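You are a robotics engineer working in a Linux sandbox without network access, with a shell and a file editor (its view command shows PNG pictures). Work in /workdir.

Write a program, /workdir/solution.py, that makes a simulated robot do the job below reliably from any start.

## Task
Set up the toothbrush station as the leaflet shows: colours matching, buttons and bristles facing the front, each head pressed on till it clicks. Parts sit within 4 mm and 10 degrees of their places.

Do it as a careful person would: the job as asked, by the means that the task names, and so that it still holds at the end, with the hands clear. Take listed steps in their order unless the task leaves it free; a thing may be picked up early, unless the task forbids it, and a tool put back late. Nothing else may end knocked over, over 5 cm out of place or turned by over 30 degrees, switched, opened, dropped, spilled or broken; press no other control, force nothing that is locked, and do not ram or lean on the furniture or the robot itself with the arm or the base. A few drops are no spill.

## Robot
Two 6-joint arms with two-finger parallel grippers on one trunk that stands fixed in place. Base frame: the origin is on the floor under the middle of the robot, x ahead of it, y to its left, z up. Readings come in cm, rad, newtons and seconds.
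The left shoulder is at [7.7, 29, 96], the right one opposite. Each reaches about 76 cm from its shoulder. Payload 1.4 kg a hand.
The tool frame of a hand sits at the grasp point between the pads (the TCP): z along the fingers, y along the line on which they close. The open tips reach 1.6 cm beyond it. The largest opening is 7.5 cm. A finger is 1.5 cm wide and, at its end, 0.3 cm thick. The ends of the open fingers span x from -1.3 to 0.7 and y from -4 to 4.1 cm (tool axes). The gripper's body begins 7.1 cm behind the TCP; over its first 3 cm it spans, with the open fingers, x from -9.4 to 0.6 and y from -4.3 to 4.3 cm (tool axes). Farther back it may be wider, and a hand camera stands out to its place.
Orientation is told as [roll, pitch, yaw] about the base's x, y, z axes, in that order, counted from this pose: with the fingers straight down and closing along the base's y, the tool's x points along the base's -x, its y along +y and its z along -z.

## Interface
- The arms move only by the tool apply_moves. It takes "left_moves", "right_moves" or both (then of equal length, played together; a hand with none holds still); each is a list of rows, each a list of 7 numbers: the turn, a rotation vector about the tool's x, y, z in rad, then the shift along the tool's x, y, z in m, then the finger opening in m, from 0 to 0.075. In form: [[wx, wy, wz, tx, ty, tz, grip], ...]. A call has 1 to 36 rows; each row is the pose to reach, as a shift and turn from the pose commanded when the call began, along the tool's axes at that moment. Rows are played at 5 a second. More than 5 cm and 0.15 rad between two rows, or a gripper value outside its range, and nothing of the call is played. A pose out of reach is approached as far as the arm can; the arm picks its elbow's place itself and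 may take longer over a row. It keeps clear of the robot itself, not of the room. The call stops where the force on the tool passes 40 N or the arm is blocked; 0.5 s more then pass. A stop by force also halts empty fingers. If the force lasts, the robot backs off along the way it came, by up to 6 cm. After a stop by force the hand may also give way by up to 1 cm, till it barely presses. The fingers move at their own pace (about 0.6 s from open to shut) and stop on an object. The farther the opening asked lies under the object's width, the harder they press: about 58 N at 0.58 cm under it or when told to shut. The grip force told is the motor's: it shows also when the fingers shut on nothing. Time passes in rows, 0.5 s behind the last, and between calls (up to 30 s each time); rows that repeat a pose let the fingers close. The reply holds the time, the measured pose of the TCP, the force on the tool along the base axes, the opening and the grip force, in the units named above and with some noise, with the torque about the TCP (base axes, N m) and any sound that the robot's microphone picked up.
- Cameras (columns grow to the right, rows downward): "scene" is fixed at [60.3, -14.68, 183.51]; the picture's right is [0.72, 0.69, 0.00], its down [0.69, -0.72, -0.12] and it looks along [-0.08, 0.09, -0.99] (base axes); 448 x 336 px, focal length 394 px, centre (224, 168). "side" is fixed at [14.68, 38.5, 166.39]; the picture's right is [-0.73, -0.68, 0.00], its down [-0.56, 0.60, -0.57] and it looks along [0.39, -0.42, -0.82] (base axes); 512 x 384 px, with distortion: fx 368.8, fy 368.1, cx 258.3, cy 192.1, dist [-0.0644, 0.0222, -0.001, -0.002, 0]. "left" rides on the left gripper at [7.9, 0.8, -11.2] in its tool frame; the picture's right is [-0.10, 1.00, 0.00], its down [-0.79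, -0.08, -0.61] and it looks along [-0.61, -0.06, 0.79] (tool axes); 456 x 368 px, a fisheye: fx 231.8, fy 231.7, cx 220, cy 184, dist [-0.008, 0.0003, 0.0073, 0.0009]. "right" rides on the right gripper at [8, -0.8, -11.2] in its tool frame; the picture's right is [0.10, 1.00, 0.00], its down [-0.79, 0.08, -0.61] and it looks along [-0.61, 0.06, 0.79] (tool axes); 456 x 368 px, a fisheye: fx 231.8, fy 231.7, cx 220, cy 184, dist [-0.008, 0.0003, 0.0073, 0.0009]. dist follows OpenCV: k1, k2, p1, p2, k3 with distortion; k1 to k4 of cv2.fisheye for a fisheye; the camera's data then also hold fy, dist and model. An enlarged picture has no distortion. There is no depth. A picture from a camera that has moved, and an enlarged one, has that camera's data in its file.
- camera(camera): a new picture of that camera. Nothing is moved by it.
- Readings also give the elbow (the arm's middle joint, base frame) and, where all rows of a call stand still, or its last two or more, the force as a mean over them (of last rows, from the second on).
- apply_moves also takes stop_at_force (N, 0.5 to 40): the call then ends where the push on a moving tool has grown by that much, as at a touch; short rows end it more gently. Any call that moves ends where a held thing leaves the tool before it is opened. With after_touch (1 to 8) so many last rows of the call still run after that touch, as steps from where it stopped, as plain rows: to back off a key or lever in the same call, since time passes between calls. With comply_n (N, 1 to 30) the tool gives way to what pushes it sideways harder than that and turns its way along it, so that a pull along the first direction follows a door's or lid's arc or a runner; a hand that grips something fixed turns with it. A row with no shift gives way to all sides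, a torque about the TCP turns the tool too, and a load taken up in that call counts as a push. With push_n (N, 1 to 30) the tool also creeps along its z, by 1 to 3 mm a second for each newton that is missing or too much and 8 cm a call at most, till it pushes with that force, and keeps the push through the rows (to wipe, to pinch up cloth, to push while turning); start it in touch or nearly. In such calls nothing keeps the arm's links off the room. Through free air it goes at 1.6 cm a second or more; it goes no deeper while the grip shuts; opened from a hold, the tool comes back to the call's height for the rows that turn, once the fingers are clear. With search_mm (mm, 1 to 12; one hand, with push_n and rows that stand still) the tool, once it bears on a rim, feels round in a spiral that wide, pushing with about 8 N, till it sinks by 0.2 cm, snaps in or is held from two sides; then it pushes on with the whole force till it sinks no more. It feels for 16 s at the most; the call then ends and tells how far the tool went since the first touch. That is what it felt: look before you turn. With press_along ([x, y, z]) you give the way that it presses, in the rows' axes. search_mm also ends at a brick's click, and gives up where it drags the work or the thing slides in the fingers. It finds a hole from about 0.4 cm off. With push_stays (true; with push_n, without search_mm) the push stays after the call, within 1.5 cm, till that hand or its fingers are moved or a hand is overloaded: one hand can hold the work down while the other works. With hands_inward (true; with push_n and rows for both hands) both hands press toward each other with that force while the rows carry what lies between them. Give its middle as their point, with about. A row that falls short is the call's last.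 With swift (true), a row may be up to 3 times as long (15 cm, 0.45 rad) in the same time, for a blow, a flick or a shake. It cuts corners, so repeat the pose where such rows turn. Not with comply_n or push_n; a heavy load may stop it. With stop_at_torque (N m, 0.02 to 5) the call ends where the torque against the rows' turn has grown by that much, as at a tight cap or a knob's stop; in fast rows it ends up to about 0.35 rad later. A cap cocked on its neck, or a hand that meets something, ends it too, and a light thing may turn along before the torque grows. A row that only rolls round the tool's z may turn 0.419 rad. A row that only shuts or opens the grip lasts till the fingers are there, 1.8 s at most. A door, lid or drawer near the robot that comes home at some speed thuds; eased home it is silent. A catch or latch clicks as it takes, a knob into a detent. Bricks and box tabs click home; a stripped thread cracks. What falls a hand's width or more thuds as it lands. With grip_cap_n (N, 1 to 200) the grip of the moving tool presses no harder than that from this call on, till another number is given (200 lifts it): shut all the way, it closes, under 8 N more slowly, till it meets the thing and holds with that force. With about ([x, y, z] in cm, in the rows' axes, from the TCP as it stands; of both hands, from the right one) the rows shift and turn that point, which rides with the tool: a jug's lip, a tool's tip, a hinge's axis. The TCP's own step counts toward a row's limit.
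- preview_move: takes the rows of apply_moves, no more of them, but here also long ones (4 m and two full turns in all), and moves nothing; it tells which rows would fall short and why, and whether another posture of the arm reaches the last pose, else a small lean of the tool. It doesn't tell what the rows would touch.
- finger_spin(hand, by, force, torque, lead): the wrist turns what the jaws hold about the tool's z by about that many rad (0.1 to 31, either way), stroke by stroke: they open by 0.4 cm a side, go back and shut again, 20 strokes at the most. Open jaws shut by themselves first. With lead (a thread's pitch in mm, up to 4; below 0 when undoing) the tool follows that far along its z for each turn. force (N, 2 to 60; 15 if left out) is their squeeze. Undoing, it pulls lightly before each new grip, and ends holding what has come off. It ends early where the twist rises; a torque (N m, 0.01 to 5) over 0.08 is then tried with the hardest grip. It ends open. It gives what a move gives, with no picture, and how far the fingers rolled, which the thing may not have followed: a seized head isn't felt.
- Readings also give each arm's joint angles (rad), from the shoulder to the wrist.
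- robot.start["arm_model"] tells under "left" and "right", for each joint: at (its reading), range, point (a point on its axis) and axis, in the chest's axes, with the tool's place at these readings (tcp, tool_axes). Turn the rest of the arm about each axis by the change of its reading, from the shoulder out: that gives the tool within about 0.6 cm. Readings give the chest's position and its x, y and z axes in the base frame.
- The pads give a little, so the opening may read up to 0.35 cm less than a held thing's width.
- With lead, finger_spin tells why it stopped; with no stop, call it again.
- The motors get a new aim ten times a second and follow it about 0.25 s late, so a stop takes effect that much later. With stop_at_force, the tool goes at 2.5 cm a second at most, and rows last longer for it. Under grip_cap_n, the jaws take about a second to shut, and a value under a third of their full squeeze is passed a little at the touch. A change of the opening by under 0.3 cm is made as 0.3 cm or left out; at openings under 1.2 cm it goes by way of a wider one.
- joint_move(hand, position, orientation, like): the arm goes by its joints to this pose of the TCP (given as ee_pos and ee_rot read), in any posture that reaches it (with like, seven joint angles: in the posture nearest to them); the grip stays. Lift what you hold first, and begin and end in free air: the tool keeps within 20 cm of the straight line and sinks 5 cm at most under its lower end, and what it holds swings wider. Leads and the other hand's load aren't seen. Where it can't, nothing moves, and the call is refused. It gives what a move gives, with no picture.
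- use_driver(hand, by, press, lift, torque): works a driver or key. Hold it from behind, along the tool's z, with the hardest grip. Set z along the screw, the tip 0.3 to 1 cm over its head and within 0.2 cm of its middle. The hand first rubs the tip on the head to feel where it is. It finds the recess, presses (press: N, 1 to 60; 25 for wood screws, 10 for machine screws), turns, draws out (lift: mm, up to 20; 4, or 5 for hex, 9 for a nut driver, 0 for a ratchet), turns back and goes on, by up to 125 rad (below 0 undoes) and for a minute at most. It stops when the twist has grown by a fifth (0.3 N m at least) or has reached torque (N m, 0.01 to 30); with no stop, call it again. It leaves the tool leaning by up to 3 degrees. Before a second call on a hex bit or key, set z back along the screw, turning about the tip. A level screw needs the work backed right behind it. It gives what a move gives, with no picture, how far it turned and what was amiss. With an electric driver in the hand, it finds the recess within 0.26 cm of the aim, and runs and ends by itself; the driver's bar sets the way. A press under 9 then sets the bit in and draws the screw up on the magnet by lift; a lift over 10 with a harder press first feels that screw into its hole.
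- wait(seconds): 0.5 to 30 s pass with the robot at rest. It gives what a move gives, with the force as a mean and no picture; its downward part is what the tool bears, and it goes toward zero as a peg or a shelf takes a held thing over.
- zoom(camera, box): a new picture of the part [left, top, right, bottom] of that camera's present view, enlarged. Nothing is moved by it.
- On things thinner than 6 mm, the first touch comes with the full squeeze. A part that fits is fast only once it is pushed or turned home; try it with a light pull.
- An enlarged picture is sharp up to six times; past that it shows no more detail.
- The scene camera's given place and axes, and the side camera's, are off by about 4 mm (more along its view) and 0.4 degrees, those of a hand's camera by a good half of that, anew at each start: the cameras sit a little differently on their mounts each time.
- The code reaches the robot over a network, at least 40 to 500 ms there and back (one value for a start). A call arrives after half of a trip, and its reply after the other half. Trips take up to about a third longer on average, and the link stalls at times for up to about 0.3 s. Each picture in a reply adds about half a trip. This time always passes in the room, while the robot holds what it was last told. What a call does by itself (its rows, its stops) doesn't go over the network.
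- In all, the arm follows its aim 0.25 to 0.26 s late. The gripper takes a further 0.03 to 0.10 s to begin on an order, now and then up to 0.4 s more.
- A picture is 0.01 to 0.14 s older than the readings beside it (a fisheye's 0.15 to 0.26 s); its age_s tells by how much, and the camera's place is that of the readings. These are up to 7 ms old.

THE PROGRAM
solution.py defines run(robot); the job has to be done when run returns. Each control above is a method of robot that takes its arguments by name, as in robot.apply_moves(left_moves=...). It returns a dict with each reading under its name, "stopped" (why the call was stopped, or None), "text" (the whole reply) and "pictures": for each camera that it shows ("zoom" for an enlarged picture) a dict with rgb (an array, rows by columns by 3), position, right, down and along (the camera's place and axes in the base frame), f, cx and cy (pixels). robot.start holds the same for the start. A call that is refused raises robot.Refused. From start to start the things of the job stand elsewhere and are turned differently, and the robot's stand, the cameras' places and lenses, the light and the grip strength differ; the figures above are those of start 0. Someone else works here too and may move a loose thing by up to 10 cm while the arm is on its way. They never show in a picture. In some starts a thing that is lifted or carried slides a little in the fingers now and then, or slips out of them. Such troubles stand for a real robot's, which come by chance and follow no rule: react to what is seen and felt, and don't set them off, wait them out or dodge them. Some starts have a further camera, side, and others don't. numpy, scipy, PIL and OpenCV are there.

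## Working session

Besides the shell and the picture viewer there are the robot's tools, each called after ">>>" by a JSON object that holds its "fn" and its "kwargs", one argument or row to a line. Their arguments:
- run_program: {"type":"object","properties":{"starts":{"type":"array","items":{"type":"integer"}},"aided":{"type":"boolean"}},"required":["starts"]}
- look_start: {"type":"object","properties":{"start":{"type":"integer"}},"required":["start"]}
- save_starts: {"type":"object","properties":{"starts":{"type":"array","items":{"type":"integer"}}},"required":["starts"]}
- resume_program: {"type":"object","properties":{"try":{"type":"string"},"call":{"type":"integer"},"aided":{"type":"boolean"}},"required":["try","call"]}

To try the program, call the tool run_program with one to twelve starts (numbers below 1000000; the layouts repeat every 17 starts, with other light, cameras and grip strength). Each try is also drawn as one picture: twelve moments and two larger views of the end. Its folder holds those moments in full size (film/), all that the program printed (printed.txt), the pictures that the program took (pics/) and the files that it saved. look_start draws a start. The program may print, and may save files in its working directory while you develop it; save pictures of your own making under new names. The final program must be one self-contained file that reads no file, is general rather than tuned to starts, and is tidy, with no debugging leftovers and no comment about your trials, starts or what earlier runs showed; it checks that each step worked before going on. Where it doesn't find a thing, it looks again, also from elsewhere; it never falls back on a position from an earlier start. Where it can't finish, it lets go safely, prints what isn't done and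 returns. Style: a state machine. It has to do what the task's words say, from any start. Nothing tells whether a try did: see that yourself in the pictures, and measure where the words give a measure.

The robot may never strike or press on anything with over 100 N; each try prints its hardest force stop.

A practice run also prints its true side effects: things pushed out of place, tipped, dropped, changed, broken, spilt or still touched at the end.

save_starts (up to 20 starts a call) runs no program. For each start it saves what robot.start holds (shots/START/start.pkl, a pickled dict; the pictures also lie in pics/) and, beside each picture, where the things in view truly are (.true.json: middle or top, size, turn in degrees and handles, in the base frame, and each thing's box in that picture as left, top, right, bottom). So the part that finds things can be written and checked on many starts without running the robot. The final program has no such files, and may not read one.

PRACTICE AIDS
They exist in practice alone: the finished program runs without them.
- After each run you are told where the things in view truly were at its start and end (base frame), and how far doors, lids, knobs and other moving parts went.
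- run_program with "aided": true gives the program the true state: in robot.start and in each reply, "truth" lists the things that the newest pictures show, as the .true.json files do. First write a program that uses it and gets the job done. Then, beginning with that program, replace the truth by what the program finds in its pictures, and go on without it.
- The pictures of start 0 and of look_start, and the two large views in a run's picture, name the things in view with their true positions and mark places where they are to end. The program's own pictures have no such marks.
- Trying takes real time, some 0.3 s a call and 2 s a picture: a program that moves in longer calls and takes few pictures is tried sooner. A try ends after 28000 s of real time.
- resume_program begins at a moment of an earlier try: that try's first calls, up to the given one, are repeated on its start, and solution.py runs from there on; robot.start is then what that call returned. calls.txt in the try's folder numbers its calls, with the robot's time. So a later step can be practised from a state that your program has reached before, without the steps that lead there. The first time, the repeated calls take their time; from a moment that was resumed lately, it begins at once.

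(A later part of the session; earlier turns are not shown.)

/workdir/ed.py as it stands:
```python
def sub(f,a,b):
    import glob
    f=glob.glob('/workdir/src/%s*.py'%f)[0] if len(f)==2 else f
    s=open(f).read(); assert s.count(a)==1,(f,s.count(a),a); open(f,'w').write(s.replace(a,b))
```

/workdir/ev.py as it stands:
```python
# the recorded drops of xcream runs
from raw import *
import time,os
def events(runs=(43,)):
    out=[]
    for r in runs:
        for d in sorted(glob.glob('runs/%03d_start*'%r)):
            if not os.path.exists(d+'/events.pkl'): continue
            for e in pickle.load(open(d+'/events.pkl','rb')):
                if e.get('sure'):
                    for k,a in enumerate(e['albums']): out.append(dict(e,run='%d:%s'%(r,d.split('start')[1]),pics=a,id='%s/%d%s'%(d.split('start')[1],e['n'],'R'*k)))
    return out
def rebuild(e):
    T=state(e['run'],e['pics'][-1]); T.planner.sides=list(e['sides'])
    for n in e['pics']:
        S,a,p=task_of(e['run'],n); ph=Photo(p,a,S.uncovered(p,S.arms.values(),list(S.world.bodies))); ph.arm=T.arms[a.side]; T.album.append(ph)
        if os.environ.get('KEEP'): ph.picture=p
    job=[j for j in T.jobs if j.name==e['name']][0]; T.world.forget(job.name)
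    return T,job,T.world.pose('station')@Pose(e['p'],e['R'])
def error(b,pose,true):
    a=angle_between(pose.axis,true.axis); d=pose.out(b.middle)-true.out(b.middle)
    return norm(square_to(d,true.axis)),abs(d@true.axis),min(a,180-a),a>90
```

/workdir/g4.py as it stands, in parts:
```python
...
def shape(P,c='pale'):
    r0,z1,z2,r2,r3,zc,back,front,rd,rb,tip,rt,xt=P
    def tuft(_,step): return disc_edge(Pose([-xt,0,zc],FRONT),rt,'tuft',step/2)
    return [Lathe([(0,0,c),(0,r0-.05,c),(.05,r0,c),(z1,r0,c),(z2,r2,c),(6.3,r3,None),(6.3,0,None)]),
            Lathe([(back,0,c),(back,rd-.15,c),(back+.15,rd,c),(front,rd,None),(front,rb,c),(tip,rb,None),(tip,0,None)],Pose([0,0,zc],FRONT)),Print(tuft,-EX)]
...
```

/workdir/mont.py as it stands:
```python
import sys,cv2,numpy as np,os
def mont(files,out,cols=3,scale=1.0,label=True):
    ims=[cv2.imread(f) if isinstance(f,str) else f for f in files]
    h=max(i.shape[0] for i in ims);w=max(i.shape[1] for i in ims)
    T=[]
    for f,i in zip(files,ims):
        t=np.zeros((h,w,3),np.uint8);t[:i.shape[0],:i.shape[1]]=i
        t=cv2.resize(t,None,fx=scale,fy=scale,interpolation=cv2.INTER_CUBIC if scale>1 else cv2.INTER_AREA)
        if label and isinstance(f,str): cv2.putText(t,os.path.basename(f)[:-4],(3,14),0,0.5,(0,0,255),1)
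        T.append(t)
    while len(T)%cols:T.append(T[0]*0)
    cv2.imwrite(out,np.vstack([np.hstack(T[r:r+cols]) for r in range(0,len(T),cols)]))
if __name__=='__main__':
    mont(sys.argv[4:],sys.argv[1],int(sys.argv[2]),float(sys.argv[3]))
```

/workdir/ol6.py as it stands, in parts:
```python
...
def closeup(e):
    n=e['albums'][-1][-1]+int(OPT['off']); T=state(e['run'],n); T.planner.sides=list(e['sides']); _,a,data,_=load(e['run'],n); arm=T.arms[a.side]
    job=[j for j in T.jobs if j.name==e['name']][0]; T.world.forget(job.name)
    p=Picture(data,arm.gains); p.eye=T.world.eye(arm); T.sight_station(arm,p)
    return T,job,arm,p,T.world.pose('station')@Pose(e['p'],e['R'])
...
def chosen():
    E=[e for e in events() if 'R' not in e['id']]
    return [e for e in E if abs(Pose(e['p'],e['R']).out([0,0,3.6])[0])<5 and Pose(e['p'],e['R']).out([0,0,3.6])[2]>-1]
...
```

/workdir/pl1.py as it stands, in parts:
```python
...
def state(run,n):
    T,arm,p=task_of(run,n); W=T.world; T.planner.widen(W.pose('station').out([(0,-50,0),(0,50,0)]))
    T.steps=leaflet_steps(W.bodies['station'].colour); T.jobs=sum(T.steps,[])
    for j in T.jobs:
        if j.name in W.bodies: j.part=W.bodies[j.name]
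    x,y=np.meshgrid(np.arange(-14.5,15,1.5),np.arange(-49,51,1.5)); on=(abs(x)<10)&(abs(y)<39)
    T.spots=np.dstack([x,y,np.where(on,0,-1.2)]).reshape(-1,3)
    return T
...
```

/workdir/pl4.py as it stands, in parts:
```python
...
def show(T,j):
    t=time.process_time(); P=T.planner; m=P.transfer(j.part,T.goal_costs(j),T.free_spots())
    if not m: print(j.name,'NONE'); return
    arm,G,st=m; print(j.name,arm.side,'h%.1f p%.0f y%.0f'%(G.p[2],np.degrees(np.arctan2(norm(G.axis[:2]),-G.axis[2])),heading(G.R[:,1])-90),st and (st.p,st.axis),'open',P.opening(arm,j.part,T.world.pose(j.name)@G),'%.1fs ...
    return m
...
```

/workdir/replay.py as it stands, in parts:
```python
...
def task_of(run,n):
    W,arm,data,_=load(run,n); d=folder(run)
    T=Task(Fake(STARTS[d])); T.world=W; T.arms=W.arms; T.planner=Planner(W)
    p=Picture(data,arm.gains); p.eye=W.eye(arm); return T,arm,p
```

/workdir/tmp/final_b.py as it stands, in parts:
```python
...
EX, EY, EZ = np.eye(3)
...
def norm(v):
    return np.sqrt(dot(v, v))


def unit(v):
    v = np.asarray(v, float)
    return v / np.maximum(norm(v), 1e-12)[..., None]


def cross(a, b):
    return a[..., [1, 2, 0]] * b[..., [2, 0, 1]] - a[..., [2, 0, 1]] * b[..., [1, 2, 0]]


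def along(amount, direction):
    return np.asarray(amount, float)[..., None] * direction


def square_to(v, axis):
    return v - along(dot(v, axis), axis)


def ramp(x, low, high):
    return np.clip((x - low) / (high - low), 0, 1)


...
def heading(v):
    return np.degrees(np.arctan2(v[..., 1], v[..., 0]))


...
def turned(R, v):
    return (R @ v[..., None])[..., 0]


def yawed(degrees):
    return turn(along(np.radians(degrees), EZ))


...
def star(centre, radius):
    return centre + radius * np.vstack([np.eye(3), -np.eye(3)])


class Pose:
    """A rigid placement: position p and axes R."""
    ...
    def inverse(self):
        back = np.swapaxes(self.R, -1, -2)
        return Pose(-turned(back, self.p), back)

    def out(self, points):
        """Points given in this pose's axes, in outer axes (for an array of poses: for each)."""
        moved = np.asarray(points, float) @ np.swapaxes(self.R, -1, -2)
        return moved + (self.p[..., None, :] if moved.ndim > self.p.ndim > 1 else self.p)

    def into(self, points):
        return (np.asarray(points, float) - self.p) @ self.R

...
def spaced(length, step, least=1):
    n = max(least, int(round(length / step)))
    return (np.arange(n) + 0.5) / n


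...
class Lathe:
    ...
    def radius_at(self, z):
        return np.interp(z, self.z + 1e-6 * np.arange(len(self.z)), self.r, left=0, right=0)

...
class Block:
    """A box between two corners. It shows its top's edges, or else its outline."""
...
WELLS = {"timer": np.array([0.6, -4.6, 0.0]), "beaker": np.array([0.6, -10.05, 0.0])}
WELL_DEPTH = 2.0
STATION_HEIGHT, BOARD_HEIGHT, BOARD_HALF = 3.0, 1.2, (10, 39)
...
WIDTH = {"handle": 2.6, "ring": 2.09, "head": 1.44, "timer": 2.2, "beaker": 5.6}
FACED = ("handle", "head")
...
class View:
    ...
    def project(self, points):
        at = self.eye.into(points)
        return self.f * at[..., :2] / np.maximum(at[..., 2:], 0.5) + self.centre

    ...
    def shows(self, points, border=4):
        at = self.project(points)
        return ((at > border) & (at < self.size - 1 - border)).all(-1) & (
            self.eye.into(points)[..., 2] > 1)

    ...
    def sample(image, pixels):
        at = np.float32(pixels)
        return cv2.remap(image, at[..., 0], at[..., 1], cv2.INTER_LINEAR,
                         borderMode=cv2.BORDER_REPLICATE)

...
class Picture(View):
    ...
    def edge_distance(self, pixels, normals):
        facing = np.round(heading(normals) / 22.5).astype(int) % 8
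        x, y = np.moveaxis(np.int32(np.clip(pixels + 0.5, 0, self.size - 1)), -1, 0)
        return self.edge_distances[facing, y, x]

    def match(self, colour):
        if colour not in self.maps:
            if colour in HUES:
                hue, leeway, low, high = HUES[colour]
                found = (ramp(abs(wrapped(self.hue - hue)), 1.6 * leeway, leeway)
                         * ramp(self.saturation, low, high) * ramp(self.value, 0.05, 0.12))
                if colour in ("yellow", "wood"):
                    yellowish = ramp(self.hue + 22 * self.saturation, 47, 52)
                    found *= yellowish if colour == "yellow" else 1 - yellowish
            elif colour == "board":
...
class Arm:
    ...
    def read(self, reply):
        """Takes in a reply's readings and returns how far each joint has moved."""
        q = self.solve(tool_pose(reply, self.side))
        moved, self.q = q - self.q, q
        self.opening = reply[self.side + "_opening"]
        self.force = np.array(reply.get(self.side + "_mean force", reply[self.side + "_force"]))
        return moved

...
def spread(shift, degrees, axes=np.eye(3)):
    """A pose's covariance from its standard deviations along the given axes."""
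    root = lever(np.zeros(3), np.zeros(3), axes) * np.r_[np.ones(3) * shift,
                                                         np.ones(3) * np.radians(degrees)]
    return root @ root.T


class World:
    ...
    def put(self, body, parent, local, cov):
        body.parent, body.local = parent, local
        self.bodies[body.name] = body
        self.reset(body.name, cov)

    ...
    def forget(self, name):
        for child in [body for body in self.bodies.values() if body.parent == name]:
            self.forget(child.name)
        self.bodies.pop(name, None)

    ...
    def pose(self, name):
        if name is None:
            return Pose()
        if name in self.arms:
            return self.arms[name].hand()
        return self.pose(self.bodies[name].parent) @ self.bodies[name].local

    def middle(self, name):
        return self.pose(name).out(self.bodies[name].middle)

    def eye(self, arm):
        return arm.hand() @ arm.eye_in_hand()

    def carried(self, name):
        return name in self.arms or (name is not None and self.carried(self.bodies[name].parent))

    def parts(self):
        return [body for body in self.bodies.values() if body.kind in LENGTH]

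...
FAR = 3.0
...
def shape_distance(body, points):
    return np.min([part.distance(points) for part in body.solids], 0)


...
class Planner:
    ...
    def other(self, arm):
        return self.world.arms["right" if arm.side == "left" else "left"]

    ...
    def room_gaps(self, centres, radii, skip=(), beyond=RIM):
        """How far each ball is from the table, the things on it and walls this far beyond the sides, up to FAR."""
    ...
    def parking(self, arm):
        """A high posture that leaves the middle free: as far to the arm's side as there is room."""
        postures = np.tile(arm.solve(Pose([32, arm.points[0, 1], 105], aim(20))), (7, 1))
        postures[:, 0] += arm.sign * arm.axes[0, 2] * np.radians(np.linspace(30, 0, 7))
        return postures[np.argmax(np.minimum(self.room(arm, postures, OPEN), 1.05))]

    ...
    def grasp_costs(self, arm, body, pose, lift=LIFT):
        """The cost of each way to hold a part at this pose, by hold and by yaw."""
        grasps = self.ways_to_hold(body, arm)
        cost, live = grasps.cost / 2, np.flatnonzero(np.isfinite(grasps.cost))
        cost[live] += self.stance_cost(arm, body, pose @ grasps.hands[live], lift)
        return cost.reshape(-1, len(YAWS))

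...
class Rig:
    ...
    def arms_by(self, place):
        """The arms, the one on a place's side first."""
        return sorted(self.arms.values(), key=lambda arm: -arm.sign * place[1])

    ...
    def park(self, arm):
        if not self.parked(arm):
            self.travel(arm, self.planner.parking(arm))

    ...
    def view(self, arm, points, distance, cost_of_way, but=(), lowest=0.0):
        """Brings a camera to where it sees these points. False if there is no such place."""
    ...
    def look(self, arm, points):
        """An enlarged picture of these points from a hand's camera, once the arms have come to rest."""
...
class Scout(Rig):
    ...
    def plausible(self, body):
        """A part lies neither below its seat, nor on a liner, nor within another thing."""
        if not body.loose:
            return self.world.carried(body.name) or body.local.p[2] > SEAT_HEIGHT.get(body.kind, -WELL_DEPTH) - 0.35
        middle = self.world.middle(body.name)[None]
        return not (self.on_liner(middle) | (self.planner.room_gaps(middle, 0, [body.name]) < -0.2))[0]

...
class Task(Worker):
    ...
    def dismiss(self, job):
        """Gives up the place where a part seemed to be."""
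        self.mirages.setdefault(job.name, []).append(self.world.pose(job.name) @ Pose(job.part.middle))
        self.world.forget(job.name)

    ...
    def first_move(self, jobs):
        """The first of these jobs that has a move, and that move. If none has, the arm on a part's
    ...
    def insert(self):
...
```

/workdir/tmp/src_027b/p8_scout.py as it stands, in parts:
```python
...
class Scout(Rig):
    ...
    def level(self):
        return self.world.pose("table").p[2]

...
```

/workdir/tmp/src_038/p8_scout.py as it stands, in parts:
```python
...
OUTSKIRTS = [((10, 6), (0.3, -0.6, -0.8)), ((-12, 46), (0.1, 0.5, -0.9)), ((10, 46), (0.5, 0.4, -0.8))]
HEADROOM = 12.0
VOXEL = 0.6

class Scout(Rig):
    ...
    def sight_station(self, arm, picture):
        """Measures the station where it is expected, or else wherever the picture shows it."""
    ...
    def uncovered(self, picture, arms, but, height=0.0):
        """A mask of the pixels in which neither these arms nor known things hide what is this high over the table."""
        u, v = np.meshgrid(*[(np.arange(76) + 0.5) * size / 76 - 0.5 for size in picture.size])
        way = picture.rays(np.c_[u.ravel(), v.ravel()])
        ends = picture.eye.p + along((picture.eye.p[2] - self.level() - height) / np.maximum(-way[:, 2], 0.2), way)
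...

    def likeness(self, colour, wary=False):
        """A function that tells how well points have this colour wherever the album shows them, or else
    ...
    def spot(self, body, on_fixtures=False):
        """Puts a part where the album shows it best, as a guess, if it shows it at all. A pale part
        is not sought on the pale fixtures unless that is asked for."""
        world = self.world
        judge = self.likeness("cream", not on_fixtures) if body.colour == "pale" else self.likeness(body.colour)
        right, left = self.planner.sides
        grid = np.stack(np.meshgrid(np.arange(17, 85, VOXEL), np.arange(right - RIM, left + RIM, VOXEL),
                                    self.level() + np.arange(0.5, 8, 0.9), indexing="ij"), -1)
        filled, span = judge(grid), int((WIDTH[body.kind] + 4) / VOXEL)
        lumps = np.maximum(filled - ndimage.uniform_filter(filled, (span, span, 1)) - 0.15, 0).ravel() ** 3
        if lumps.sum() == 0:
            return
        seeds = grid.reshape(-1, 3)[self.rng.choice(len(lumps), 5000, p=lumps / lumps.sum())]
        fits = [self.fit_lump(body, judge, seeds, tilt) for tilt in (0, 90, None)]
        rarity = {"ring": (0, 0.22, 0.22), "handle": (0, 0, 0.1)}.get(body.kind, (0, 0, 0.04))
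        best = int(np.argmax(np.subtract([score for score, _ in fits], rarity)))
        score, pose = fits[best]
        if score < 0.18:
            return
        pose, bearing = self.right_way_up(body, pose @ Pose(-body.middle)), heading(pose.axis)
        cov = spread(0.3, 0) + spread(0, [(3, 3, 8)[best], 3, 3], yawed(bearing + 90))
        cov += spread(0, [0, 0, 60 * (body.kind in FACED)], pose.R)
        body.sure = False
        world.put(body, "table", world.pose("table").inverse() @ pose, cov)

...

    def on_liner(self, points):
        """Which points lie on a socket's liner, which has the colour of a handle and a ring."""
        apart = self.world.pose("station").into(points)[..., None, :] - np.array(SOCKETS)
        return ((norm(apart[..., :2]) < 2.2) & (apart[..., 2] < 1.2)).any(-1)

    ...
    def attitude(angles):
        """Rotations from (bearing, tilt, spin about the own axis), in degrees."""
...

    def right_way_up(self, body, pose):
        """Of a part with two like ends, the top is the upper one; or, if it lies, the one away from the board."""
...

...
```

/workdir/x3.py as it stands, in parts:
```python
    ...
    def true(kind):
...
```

```bash
cd /workdir; cat ed.py; cat > tmp/e1.py <<'EOF'
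import sys; sys.path.insert(0,'/workdir')
from ed import sub
sub('p2','''class Print:
''','''class Plinth(Block):
    """The station's body, with the beaker's well, in which a dropped part may come to lie."""

    def __init__(self):
        super().__init__([-4.4, -14, -STATION_HEIGHT], [4.4, 14, 0], "white")

    @staticmethod
    def from_wall(points):
        return WELL_RADIUS - norm((points - WELLS["beaker"])[..., :2])

    def hides(self, points, eye, margin):
        mouth = points - (eye - points) * points[:, 2:] / np.maximum(eye[2] - points[:, 2:], 1e-9)
        in_well = np.minimum(self.from_wall(points), self.from_wall(mouth)) > 0.3
        return super().hides(points, eye, margin) & ~(in_well & (points[:, 2] > -WELL_DEPTH - 0.3))

    def distance(self, points):
        inward, z = self.from_wall(points), points[..., 2]
        in_well = np.minimum(np.hypot(inward, np.maximum(z, 0)), z + WELL_DEPTH)
        return np.where(inward > 0, in_well, super().distance(points))


class Print:
''')
sub('p2','WELL_DEPTH = 2.0\n','WELL_DEPTH, WELL_RADIUS = 2.0, 2.75\n')
sub('p2','return [Block([-4.4, -14, -STATION_HEIGHT], [4.4, 14, 0], "white")] + liners','return [Plinth()] + liners')
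EOF
python3 tmp/e1.py; cat lib.py | head -20; cat build.py
```

```text
def sub(f,a,b):
    import glob
    f=glob.glob('/workdir/src/%s*.py'%f)[0] if len(f)==2 else f
    s=open(f).read(); assert s.count(a)==1,(f,s.count(a),a); open(f,'w').write(s.replace(a,b))
import glob,pickle
for f in sorted(glob.glob('/workdir/src/p*.py')): exec(compile(open(f).read(),f,'exec'),globals())
np.set_printoptions(precision=2,suppress=True,linewidth=200)
from mont import mont
_mi=Match.__init__
def _m_init(s,middle=None,information=None,pull=None,edges=(),good=(),blended=(),whole=1,surprise=0.0,marking=0.0):
    _mi(s,middle,information,pull,edges,good,blended,whole,surprise,marking); s.marking=marking; k=np.logical_or(good,np.logical_not(blended))
    s.edges,s.good,s.surprise=(edges[k],good[k],surprise) if len(edges) else ((),(),0)
Match.__init__=_m_init
def overlay(pic,matches,k=1.5):
    im=cv2.resize(np.uint8(np.clip(pic.rgb[:,:,::-1]*255,0,255)),None,fx=k,fy=k,interpolation=cv2.INTER_CUBIC)
    for m in matches:
        if len(m.edges)==0: continue
        for u,g in zip(m.px if hasattr(m,'px') else pic.project(m.edges.place),m.good):
            cv2.circle(im,tuple(np.round(((u+.5)*k-.5)*16).astype(int)),14,((0,255,0) if m.ok else (255,255,0)) if g else (0,0,255),-1,cv2.LINE_AA,4)
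    return im
import sys,glob
files=sorted(glob.glob('/workdir/src/p*.py'))+sys.argv[1:]
open('/workdir/solution.py','w').write(''.join(open(f).read().rstrip('\n')+'\n\n' for f in files).rstrip('\n')+'\n')
```

```bash
cd /workdir; cat > ol7.py <<'EOF'
from ev import *
from multiprocessing import Pool
import sys
def one(e):
    T=state(e['run'],e['albums'][-1][-1]+2); T.planner.sides=list(e['sides']); W=T.world
    job=[j for j in T.jobs if j.name==e['name']][0]; true=W.pose('station')@Pose(e['p'],e['R']); b=job.part; b.sure=True
    for o in W.parts():
        if o.kind=='head' and abs(W.pose('station').into(W.middle(o.name))[1])<17: W.forget(o.name)
    W.put(b,'table',W.pose('table').inverse()@true,spread(0.05,1))
    for a in T.arms.values(): a.q=T.planner.parking(a)
    t=time.time(); take=[T.planner.grasp_costs(a,b,true) for a in T.arms.values()]; m=T.first_move([job]); s=''
    if m:
        arm,g,st=m[1]; h=true@g; s='%s hold %s hand axis %s stage %s'%(arm.side,np.round(g.p,1),np.round(h.axis,2),st is not None)
    return '%-7s t%3d was %s now %s takes %s min %s plaus %s %s'%(e['id'],e['tilt'],e.get('move'),bool(m),[int(np.isfinite(c).sum()) for c in take],np.round([c.min() for c in take],1),T.plausible(b),s)
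with Pool(2) as p:
    for s in p.imap(one,[e for e in events() if 'R' not in e['id'] and (e['tilt']<80 or e['tilt']>100 or 'all' in sys.argv)]): print(s,flush=True)
EOF
time python3 ol7.py; sed -n 1,221p src/p4_arm.py | grep -n "gripper_balls" -A22 | sed -n 1,60p; grep -n "FINGER" src/p4_arm.py
```

```text
0/1     t 70 was False now True takes [0, 116] min [inf 0.9] plaus True right hold [0.1 0.3 2.9] hand axis [ 0.49  0.32 -0.81] stage True
0/6     t 68 was False now True takes [0, 17] min [inf  2.] plaus True right hold [-0.8  1.   2.2] hand axis [ 0.19  0.66 -0.73] stage True
0/7     t121 was True now True takes [258, 480] min [0.6 0.6] plaus True left hold [ 1.4 -0.2  4.8] hand axis [ 0.9   0.16 -0.41] stage True
0/8     t 54 was True now True takes [0, 23] min [inf  1.] plaus True right hold [ 0.3 -0.1  2.5] hand axis [ 0.39  0.2  -0.9 ] stage True
10/2    t118 was True now True takes [170, 378] min [1.1 1.1] plaus True left hold [-0.1  0.5  1.1] hand axis [ 0.87 -0.24 -0.43] stage False
10/5    t 68 was True now True takes [10, 85] min [1.6 1.1] plaus True left hold [1.2 0.7 5.2] hand axis [ 0.41  0.01 -0.91] stage True
10/9    t 57 was True now True takes [550, 743] min [0.9 0.9] plaus True right hold [ 0.1 -0.6  2.5] hand axis [ 0.37 -0.12 -0.92] stage False
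10/10   t 70 was False now True takes [9, 99] min [1.4 1.2] plaus True right hold [-0.2 -1.3  2.6] hand axis [-0.02  0.22 -0.98] stage False
5/1     t  0 was True now True takes [159, 125] min [0.8 0.7] plaus True left hold [-1.3  0.2  3.8] hand axis [ 0.57  0.4  -0.72] stage False
5/4     t117 was True now True takes [120, 136] min [1.1 1.1] plaus True right hold [ 0.7 -1.2  1.8] hand axis [-0.03  0.07 -1.  ] stage True
5/6     t 69 was False now True takes [6, 27] min [1.2 1.2] plaus True left hold [-1.4 -0.2  2.8] hand axis [ 0.01 -0.11 -0.99] stage False
5/8     t108 was True now True takes [326, 453] min [1. 1.] plaus True right hold [-1.4 -0.2  2.9] hand axis [ 0.56 -0.28 -0.78] stage False
8/1     t  0 was True now True takes [345, 1035] min [0.7 0.5] plaus True right hold [0.3 0.1 2.9] hand axis [ 0.28  0.41 -0.86] stage True
8/3     t 69 was False now True takes [0, 19] min [inf 1.1] plaus True right hold [-0.9  1.   3.4] hand axis [ 0.4  -0.17 -0.9 ] stage True
8/4     t 67 was False now True takes [2, 8] min [3.  2.6] plaus True right hold [-0.2 -1.4  2.7] hand axis [ 0.19  0.5  -0.85] stage False
8/5     t  5 was True now True takes [151, 472] min [0.6 0.2] plaus True right hold [-0.5 -0.1  2.8] hand axis [ 0.4   0.65 -0.65] stage False
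8/6     t 74 was False now True takes [38, 46] min [1.6 1.6] plaus True right hold [1.1 0.7 1.5] hand axis [ 0.72 -0.38 -0.58] stage True
172:    def gripper_balls(self, opening):
173-        """The gripper as balls (x, y, z, radius) in the tool's axes; the last is the camera."""
174-        finger = FINGER_BALLS + (0, opening / 2, 0, 0)
175-        return np.vstack([finger, finger * (1, -1, 1, 1), PALM_BALLS,
176-                          STALK_BALLS + (0, self.mount.p[1], 0, 0)])
177-
178-    @staticmethod
179-    def link_balls(joints):
180-        """The links as balls, from the shoulder to the wrist's motor: centres and radii."""
181-        foot, shoulder, elbow, wrist, centre, _ = np.moveaxis(joints, -2, 0)
182-        outward = unit(cross(cross(EZ, centre - foot), wrist - centre))
183-        centres = ([shoulder + k / 6 * (elbow - shoulder) for k in range(6)]
184-                   + [elbow + k / 7 * (wrist - elbow) for k in range(8)] + [centre + 6.3 * outward])
185-        return np.stack(centres, -2), np.r_[[4.2] * 6, 5, 4.2, [3.6] * 5, 4.2, 4.1]
186-
187-    def balls(self):
188-        """The whole arm as it stands: centres and radii."""
189:        (hand, joints), gripper = self.frames(self.q), self.gripper_balls(self.opening)
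190-        centres, radii = self.link_balls(joints)
191-        return np.vstack([hand.out(gripper[:, :3]), centres]), np.r_[gripper[:, 3], radii]
192-
193-    def hides(self, points, eye, margin=0.1):
194-        """Which points lie behind this arm, as the eye sees them."""
195-        centres, radii = self.balls()
196-        bulky = (radii > 0.65) & (norm(centres - eye) > 4)
197-        centres, way = centres[bulky] - eye, unit(points - eye)
198-        depth = way @ centres.T
199-        hidden = ((dot(centres, centres) - depth ** 2 < (radii[bulky] + 0.4) ** 2) & (depth > 0)
200-                  & (depth < norm(points - eye)[:, None])).any(1)
201-        hand = self.hand()
202-        way, eye = (points - eye) @ hand.R, hand.into(eye)
203-        for side in (-1, 1):
204-            normals = np.array([EX, EZ, [-0.8, 0, 0.6], -EZ, -side * EY, [0, side, 0.24]])
205-            limits = np.array([0.7, 1.6, 1.6, 7.1, -self.opening / 2, self.opening / 2 + 0.7])
206-            rate = way @ normals.T
207-            t = (limits + margin - normals @ eye) / np.where(abs(rate) < 1e-9, 1e-9, rate)
208-            hidden |= np.where(rate < 0, t, 0).max(1) < np.where(rate >= 0, t, 1.03).min(1)
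209-        return hidden
210-
211-    def window(self, points):
25:FINGER = np.array([(1.45, -0.9, 0.3), (0.8, -1.4, 0.5), (0, -2.0, 0.7), (-1, -2.75, 0.95),
27:FINGER_BALLS = np.array([(x, thick / 2, z, thick / 2) for z, back, thick in FINGER for x in
32:FINGERS = slice(0, 2 * len(FINGER_BALLS))
37:    return Pose(reply[side + "_ee_pos"], spin @ FINGERS_DOWN)
174:        finger = FINGER_BALLS + (0, opening / 2, 0, 0)
real	0m56.324s
user	1m46.090s
sys	0m0.362s
```

```bash
cd /workdir; cat src/p9_skills.py
```

```text
# ------------------------------------------------------------------ handling

GRIP_FORCE = {"handle": 35, "ring": 12, "head": 200, "timer": 20, "beaker": 20}
PRESS_FORCE, PRESS_LEAD = 32, 8.5  # with a much longer lead the robot takes the arm for blocked
STEP = 0.2


class Worker(Scout):
    """Takes parts, fits them and lets them go."""

    def __init__(self, robot):
        super().__init__(robot)
        self.doubted = set()

    def take(self, arm, body, grasp):
        """Shuts the fingers on a part. grasp is the hand's pose in the part's axes."""
        def hand(back=0.0):
            return self.world.pose(body.name).spun_like(lying.R) @ grasp @ Pose(-back * EZ)
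        lying = self.world.pose(body.name)
        planned = hand()
        opening = self.planner.opening(arm, body, planned)
        self.park(self.planner.other(arm))
        self.travel(arm, arm.joints_for(hand(BACK_OFF)), opening)
        self.confirm(arm, body)
        change = planned.to(hand())
        if norm(change[:3]) > 1.2 or norm(change[3:]) > 0.25:
            raise Setback("the %s has shifted" % body.name)
        self.glide(arm, hand(BACK_OFF - 1))
        self.glide(arm, hand(), stop_at_force=18)
        self.see(arm, [body.name], 1.5, seek=False)
        self.settle(arm, hand(), 0.08, 3)
        self.set_grip(arm, 0.0, GRIP_FORCE[body.kind])
        if not self.grips(arm, body):
            body.sure = False
            self.set_grip(arm, opening)
            raise self.obstruction(arm, arm.q, "the fingers did not shut on the %s" % body.name)
        self.attach(arm, body)

    def confirm(self, arm, body):
        """Checks that a part is still there. If it did not show from here before and was there
        all the same, it need not show now."""
        match, = self.see(arm, [body.name], 1.5)
        if body.name in self.doubted:
            self.doubted.discard(body.name)
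        elif not match.ok:
            body.sure = False
            self.doubted.add(body.name)
            raise Setback("the %s is not where it was" % body.name)

    @staticmethod
    def grips(arm, body):
        return -0.7 < arm.opening - WIDTH[body.kind] < 0.3

    def attach(self, arm, body):
        """The fingers have shut on a part: it rides with the hand, centred between them."""
        world = self.world
        world.hand_over(body.name, arm.side)
        body.sure = True
        world.loosen(body.name, spread([0.05, 0.3, 0.05], [2, 1.0, 2]) + spread(0, [0, 0, 3], body.local.R))
        ends = np.array([-1, 1]) * max(body.middle[2], 1.5)

        def model():
            points = body.local.out(body.middle + along(ends, EZ))
            A = np.zeros((2, len(world.cov)))
            A[:, world.slots[body.name]] = [lever(points.mean(0), point)[1] for point in points]
            return points[:, 1], A
        world.update(model, np.eye(2) / 0.03 ** 2, np.zeros(2))
        body.gripped = body.local

    @staticmethod
    def holding(body, pose, height=0.0):
        """The hand's pose that has a held part this high above a pose."""
        return pose.shifted(height * EZ) @ body.local.inverse()

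    def offset(self, body, pose):
        return self.world.pose(body.name).p - pose.p

    def watch(self, arm, point, names):
        """Has the other hand's camera look at a point across this hand's line of sight."""
        sight = unit(square_to(point - self.world.eye(arm).p, EZ))
        return self.view(self.planner.other(arm), star(point, 0.7), 17,
                         lambda way: 2 * (way @ sight) ** 2 + 4 * (way[:, 2] + 0.55) ** 2, names)

    def nudge(self, arm, hand, **how):
        self.play(arm, np.tile(arm.joints_for(hand), (2, 1)), **how)

    def aim_down(self, arm, body, seat, mouth):
        """Brings a held part to just above the mouth over its seat. It comes from above each
        time, since the joints' friction is then the same and can be made up for."""
        for attempt in range(5):
            if attempt:
                self.nudge(arm, self.holding(body, seat, mouth + 5 * STEP), free=False)
            for height in mouth + STEP * np.arange(4, 0, -1):
                self.nudge(arm, self.holding(body, seat, height))
            if norm(self.offset(body, seat)[:2]) < 0.08 + 0.02 * attempt:
                break

    def lower(self, arm, body, seat, mouth, last):
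        """Lowers a held part until it bears on something or is at the height last above its seat,
        and steers it till it is past the mouth. Returns the height that it has come to."""
        height = reached = self.offset(body, seat)[2]
        most = arm.force[2] + 12
        while height > last and reached - height < 0.4 and arm.force[2] < most:
            guided = reached < mouth - 0.3
            height = max(height - STEP * (1.5 if guided else 1), last)
            self.nudge(arm, self.holding(body, seat, height), free=False)
            reached = self.offset(body, seat)[2]
            if not guided and reached - height < STEP:
                arm.bias += 0.4 * (arm.joints_for(self.holding(body, seat, reached)) - arm.q)
        return reached

    def push(self, arm, body, seat, force):
        """Bears straight down on a held part with this force, and keeps it over its seat."""
        there = self.holding(body, seat, self.offset(body, seat)[2])
        arm.bias += 0.5 * (arm.joints_for(there) - arm.q)
        arm.bear(body.local.p, force * EZ)
        self.nudge(arm, there, free=False)

    def push_home(self, arm, body, seat):
        """Pushes a held part down ever harder till it clicks, then eases off."""
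        unloaded, force = arm.bias.copy(), 0.0
        for _ in range(24):
            if (self.clicked() or arm.force[2] > PRESS_FORCE or arm.lead() > PRESS_LEAD
                    or self.offset(body, seat)[2] < -1.5):
                break
            force = min(force + (4 if force < 20 else 2.5), arm.force[2] + 8)
            self.push(arm, body, seat, force)
        for left in (0.75, 0.5, 0.25, 0, 0):
            arm.bias = unloaded + min(2 * left + 0.5, 1) * (arm.bias - unloaded)
            self.push(arm, body, seat, left * force)

    def clicked(self):
        return "snap" in self.sounds or "click" in self.sounds

    def let_go(self, arm, body, parent, pose, cov):
        """Opens the fingers, where the part will come to rest at this pose, and backs away."""
        self.nudge(arm, arm.hand(), free=False)
        self.set_grip(arm, WIDTH[body.kind] + SPARE)
        self.world.put(body, parent, self.world.pose(parent).inverse() @ pose, cov)
        self.glide(arm, arm.hand() @ Pose(-BACK_OFF * EZ))

    def put_down(self, arm, body, stage, grasp):
        """Puts a held part down at a free pose on the table or the board, chosen for this grasp."""
        hand = stage @ grasp
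        self.park(self.planner.other(arm))
        self.travel(arm, arm.joints_for(self.holding(body, stage.spun_like(hand.R @ body.local.R), LIFT)))
        self.see(arm, [body.name], 4.0)
        stage = stage.spun_like(hand.R @ body.local.R)
        self.glide(arm, self.holding(body, stage, 0.9), 0.6, stop_at_force=15)
        self.lower(arm, body, stage, 0.0, -0.5)
        rest = stage.shifted(square_to(self.offset(body, stage), EZ))
        rolls = spread(0, [0, 0, 20 * (stage.axis[2] < 0.5)], stage.R)
        self.let_go(arm, body, "table", rest, spread([0.4, 0.4, 0.05], [1, 1, 3]) + rolls)
        body.sure = False
```

```bash
cd /workdir; cat > tmp/e2.py <<'EOF'
import sys; sys.path.insert(0,'/workdir')
from ed import sub
s=open('/workdir/src/p8_scout.py').read()
a=s.index('        if score < 0.18:'); b=s.index('    def on_liner(self')
new='''        if score >= 0.18:
            self.suppose(body, pose, (3, 3, 8)[best])

    def suppose(self, body, middle, tilt_doubt):
        """Puts a part at a guessed pose of its middle."""
        pose = self.right_way_up(body, middle @ Pose(-body.middle))
        cov = spread(0.3, 0) + spread(0, [tilt_doubt, 3, 3], yawed(heading(middle.axis) + 90))
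        cov += spread(0, [0, 0, 60 * (body.kind in FACED)], pose.R)
        body.sure = False
        self.world.put(body, "table", self.world.pose("table").inverse() @ pose, cov)

    @staticmethod
    def probes(body):
        """Points within a part where it has its colour, and points just outside it, from its middle."""
        inner, outer = (np.vstack(points) for points in
                        zip(*[part.probes(body.colour) for part in body.shape if isinstance(part, Lathe)]))
        return inner - body.middle, outer[shape_distance(body, outer) > 0.5] - body.middle

    def fit_lump(self, body, likeness, seeds, tilt):
        """The pose of a part's middle, near one of the seeds and at this tilt (None: at any), in
        which its colour best fills it and ends with it. Returns the score and that pose."""
        def judge(poses):
            inside = poses.out(inner)
            return (likeness(inside).mean(1) + 0.8 * (likeness(poses.out(outer), lack=True).mean(1) - 1)
                    - 0.2 * ramp(inside[..., 2].min(1) - self.level(), 5.5, 7))
        inner, outer = self.probes(body)
        angles = self.rng.uniform(0, (360, 180, 360), seeds.shape)
        angles[:, 1] = angles[:, 1] if tilt is None else tilt
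        offsets = turned(self.attitude(angles), inner[self.rng.integers(len(inner), size=len(seeds))])
        return self.best_pose(body, judge, np.c_[seeds - offsets, angles], tilt is None)

    def best_pose(self, body, judge, state, leaning):
        """Improves guesses (place of the middle, angles of attitude) by a judge's score, less what speaks
        against them. The tilt changes only if the part is leaning. Returns the best score and its pose."""
        inner, outer = self.probes(body)
        for count, shift in ((150, 0.6), (80, 0.4), (40, 0.25), (20, 0.15), (1, 0)):
            poses = Pose(state[:, :3], self.attitude(state[:, 3:]))
            score = judge(poses) - self.on_liner(poses.p)
            score -= (self.planner.room_gaps(poses.out(inner[::3]), 0, ["board"]) < -0.3).mean(1)
            if leaning:
                upper = outer[::2, 2] * poses.axis[:, 2:] > 0
                support = np.where(upper, self.planner.room_gaps(poses.out(outer[::2]), 0), FAR).min(1)
                score -= 0.15 * ramp(support, 0.5, 2)
            for mirage in self.mirages.get(body.name, ()):
                score -= (norm(poses.p - mirage.p) < 2) * np.where(abs(poses.axis @ mirage.axis) > 0.93, 0.3, 0.06)
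            best = np.argsort(-score)[:count]
            state = np.repeat(state[best], 12, 0)
            steps = self.rng.normal(size=state.shape) * shift * (1, 1, 1, 12, 12 * leaning, 40)
            steps[::12] = 0
            state += steps
        return score.max(), poses[best[0]]

    def close_ups(self, jitter):
        """Close pictures of the station's top, each with a mask of the pixels that nothing covers."""
        for y, way in itertools.product((-7, 7), CLOSE_WAYS):
            target, way = self.world.pose("station").out([0, y, 0]), unit(way + self.rng.normal(size=3) * jitter)
            arm = self.arms_by(target + 30 * square_to(-way, EZ))[0]
            self.park(self.planner.other(arm))
            if self.view(arm, star(target, 3), 22, lambda ways: 3 * norm(ways - way), list(self.world.bodies),
                         self.level() + HEADROOM):
                picture = self.look(arm, star(target, 9))
                self.sight_station(arm, picture)
                yield picture, self.uncovered(picture, self.arms.values(), ["station", "board"],
                                              target[2] + 0.7 - self.level())

    def comb(self, body, close_ups):
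        """Puts a pale part where these pictures show its outline best on the pale station, as a guess."""
        def judge(poses):
            fit, shown = np.sum([picture.flank_fit(body, poses, mask) for picture, mask in close_ups], 0)
            return fit / (shown + 0.5)
        radius, fits = WIDTH[body.kind] / 2, []
        for heights, tilts in (((radius, radius), (90, 96)), ((-0.5, 1), (60, 125)), ((1.7, 3.7), (0, 0))):
            state = self.rng.uniform(*np.transpose([(-5, 5), (-15, 15), heights, (0, 360), tilts, (0, 360)]), (30000, 6))
            state[:, :3] = self.world.pose("station").out(state[:, :3])
            fits.append(self.best_pose(body, judge, state, tilts[0] > 0))
        score, pose = max(fits, key=lambda fit: fit[0])
        if score > 0.2:
            self.suppose(body, pose, 5)
        return score

'''
open('/workdir/src/p8_scout.py','w').write(s[:a]+new+s[b:])
sub('p8','HEADROOM = 12.0\n','CLOSE_WAYS = [(0.25, 0, -1), (0.4, 0.55, -0.8), (0.4, -0.55, -0.8)]\nHEADROOM = 12.0\n')
sub('p3','''    def match(self, colour):
''','''    def flank_fit(self, body, middles, mask):
        """For poses of a slim, pale part's middle: how much of it lies between two edges, and how much
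        of it the mask lets show."""
        stem, way = body.shape[0], middles.p - self.eye.p
        z = stem.z[-1] * spaced(stem.z[-1], 0.5)
        axis, aside = middles.out(along(z, EZ) - body.middle), cross(middles.axis, unit(way))
        left, right = (self.project(axis + along(side * stem.radius_at(z), unit(aside)[:, None])) for side in (-1, 1))
        near = ramp(np.array([self.edge_distance(flank, right - left) for flank in (left, right)]),
                    0.3 * self.f / norm(way)[:, None], 0)
        shown = self.sample(mask, (left + right) / 2) * self.shows(axis) * norm(aside)[:, None]
        fit = (near.min(0) + near.mean(0)) / 2 * self.sample(self.match("cream"), (left + right) / 2)
        return (fit * shown).mean(1), shown.mean(1)

    def match(self, colour):
''')
EOF
python3 tmp/e2.py
cat > ol8.py <<'EOF'
from ol6 import *
def one(e):
    T,job,arm,p,true=closeup(e); b=job.part; pics=[]; n0=e['albums'][-1][-1]
    for k in (1,2,3):
        try: S,a,q=task_of(e['run'],n0+k)
        except Exception: break
        if k>1 and (job.name not in S.world.bodies or S.world.carried(job.name) or not q.shows(true.out(b.middle))): break
        S.world.forget(job.name); S.sight_station(a,q); m=S.uncovered(q,S.arms.values(),['station','board'],4.9)
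        q.eye=T.world.pose('station')@S.world.pose('station').inverse()@q.eye; pics.append((q,m))
    txt=''; t=time.time()
    for k in range(3):
        sc=T.comb(b,pics)
        if job.name not in T.world.bodies: txt+=' | none %.2f'%sc; k=3; break
        P=T.world.pose(job.name); err=error(b,P,true); ok=err[0]<0.6 and err[1]<1.5 and err[2]<15
        txt+=' | %.2f (%.1f %.1f %.0f %d) %s %s'%(sc,*err,np.round(T.world.pose('station').into(P.out(b.middle)),1),np.round(P.axis,1))
        T.dismiss(job)
        if ok: break
    else: k=3
    return k,'%-7s t%3d %d pics %.0fs'%(e['id'],e['tilt'],len(pics),time.time()-t)+txt
if __name__=='__main__':
    n=[0]*4
    with Pool(2) as p:
        for k,s in p.imap(one,chosen()):
            n[k]+=1
            if (k and 'q' not in sys.argv) or 'v' in sys.argv: print(s,flush=True)
    print(n)
EOF
time python3 ol8.py v
```

```text
0/1     t 70 3 pics 5s | 0.69 (0.1 0.2 2 0) [ -0.3 -10.4  -0.2] [-0.8 -0.4  0.3]
0/2     t 96 3 pics 5s | 0.69 (0.0 0.3 3 0) [ 0.3 -9.1  0.5] [ 0.9 -0.4 -0.2]
0/3     t 89 3 pics 5s | 0.67 (0.2 0.2 3 0) [-0.8 -8.8  1. ] [ 1.  -0.1  0.1]
0/4     t 94 3 pics 5s | 0.67 (0.1 0.4 1 0) [-2.  -3.   0.6] [ 0.8 -0.6 -0.1]
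0/5     t 91 3 pics 5s | 0.77 (0.2 0.1 3 0) [ 0.5 -9.6  0.6] [ 0.8 -0.6 -0.1]
0/6     t 68 3 pics 5s | 0.66 (0.2 0.1 7 0) [ 1.5 -8.5  0.3] [0.8 0.5 0.3]
0/10    t 93 3 pics 6s | 0.70 (0.1 0.0 8 0) [-1.6 -4.3  0.6] [ 1.   0.  -0.1]
0/11    t 94 2 pics 6s | 0.68 (0.0 0.1 2 0) [ 1.5 -4.7  0.7] [ 0.8  0.5 -0. ]
10/2    t118 3 pics 5s | 0.69 (0.0 0.1 3 0) [  0.6 -11.7   0.1] [-0.6  0.6 -0.5]
10/3    t 91 3 pics 5s | 0.69 (0.1 0.1 5 0) [ -2.3 -12.7   0.9] [-0.5  0.9  0.1]
10/4    t 91 3 pics 10s | 0.71 (0.2 0.1 18 0) [-0.1 -7.8  0.7] [-0.9  0.3  0.2] | 0.57 (0.3 0.2 6 0) [-0.2 -7.8  0.6] [-0.9  0.4 -0.2]
10/5    t 68 3 pics 5s | 0.70 (0.1 0.1 2 0) [-0.6 -8.8  0.1] [-0.9  0.2  0.3]
10/6    t 95 3 pics 5s | 0.76 (0.1 0.2 1 0) [-2.4 -5.8  0.5] [-0.9  0.4 -0.1]
10/7    t 91 3 pics 5s | 0.74 (0.1 0.2 1 0) [-0.8 -9.7  0.8] [ 0.3 -1.  -0. ]
10/10   t 70 3 pics 5s | 0.66 (0.1 0.0 0 0) [ 1.  -8.8 -0.2] [0.6 0.8 0.3]
10/11   t 89 2 pics 5s | 0.69 (0.3 0.1 7 0) [  1.9 -11.3   0.4] [ 1.  -0.2  0.1]
5/1     t  0 3 pics 4s | 0.62 (0.2 0.3 2 0) [-1.3 -9.8  1.4] [ 0. -0.  1.]
5/2     t 95 3 pics 5s | 0.66 (0.4 0.1 8 0) [ 2.3 -2.8  1.1] [0.2 1.  0.1]
5/3     t 93 3 pics 5s | 0.74 (0.1 0.0 4 0) [  2.1 -10.3   0.5] [ 0.8  0.6 -0.1]
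5/4     t117 3 pics 13s | 0.56 (0.6 0.1 9 0) [ -0.7 -10.1  -0.5] [ 0.9 -0.1 -0.3] | 0.42 (0.8 1.6 24 1) [ -1.6 -10.5   1.4] [-1.   0.2  0.1] | 0.40 (1.4 0.9 28 0) [  0.9 -10.8   0.8] [ 1.  -0.2  0. ]
5/5     t 93 3 pics 4s | 0.73 (0.1 0.1 2 0) [-2.8 -8.   0.6] [ 0.9  0.4 -0.1]
5/6     t 69 3 pics 5s | 0.66 (0.1 0.0 4 0) [  0.5 -11.4  -0.1] [ 0.4 -0.9  0.3]
5/7     t 86 3 pics 5s | 0.73 (0.0 0.2 1 0) [ 0.6 -6.5  0.9] [-1.   0.1  0. ]
5/8     t108 3 pics 5s | 0.72 (0.3 0.2 6 0) [ 2.6 -9.4  0.3] [-0.8  0.5 -0.4]
5/9     t 86 3 pics 5s | 0.76 (0.1 0.0 1 0) [-0.3 -7.7  0.8] [0.3 0.9 0. ]
5/11    t 89 2 pics 5s | 0.73 (0.1 0.1 1 0) [  4.2 -10.2   0.8] [-0.8  0.5  0. ]
8/1     t  0 3 pics 4s | 0.69 (0.3 0.0 2 0) [-3.2 -6.1  3.5] [0. 0. 1.]
8/2     t 96 3 pics 4s | 0.74 (0.2 0.1 0 0) [-2.7 -5.3  0.6] [-0.9 -0.4 -0.1]
8/3     t 69 3 pics 5s | 0.67 (0.1 0.0 4 0) [ -0.7 -10.6   0. ] [-0.9  0.1  0.4]
8/4     t 67 3 pics 5s | 0.77 (0.1 0.0 5 0) [ 2.4 -9.6  0.2] [ 0.8 -0.4  0.4]
8/5     t  5 3 pics 5s | 0.60 (0.1 0.5 5 0) [ 2.2 -5.6  3.3] [-0.  0.  1.]
8/6     t 74 3 pics 4s | 0.71 (0.0 0.0 5 0) [  2.5 -11.8   0.6] [ 0.9 -0.1  0.3]
[30, 1, 0, 1]
real	1m58.601s
user	3m43.919s
sys	0m9.092s
```

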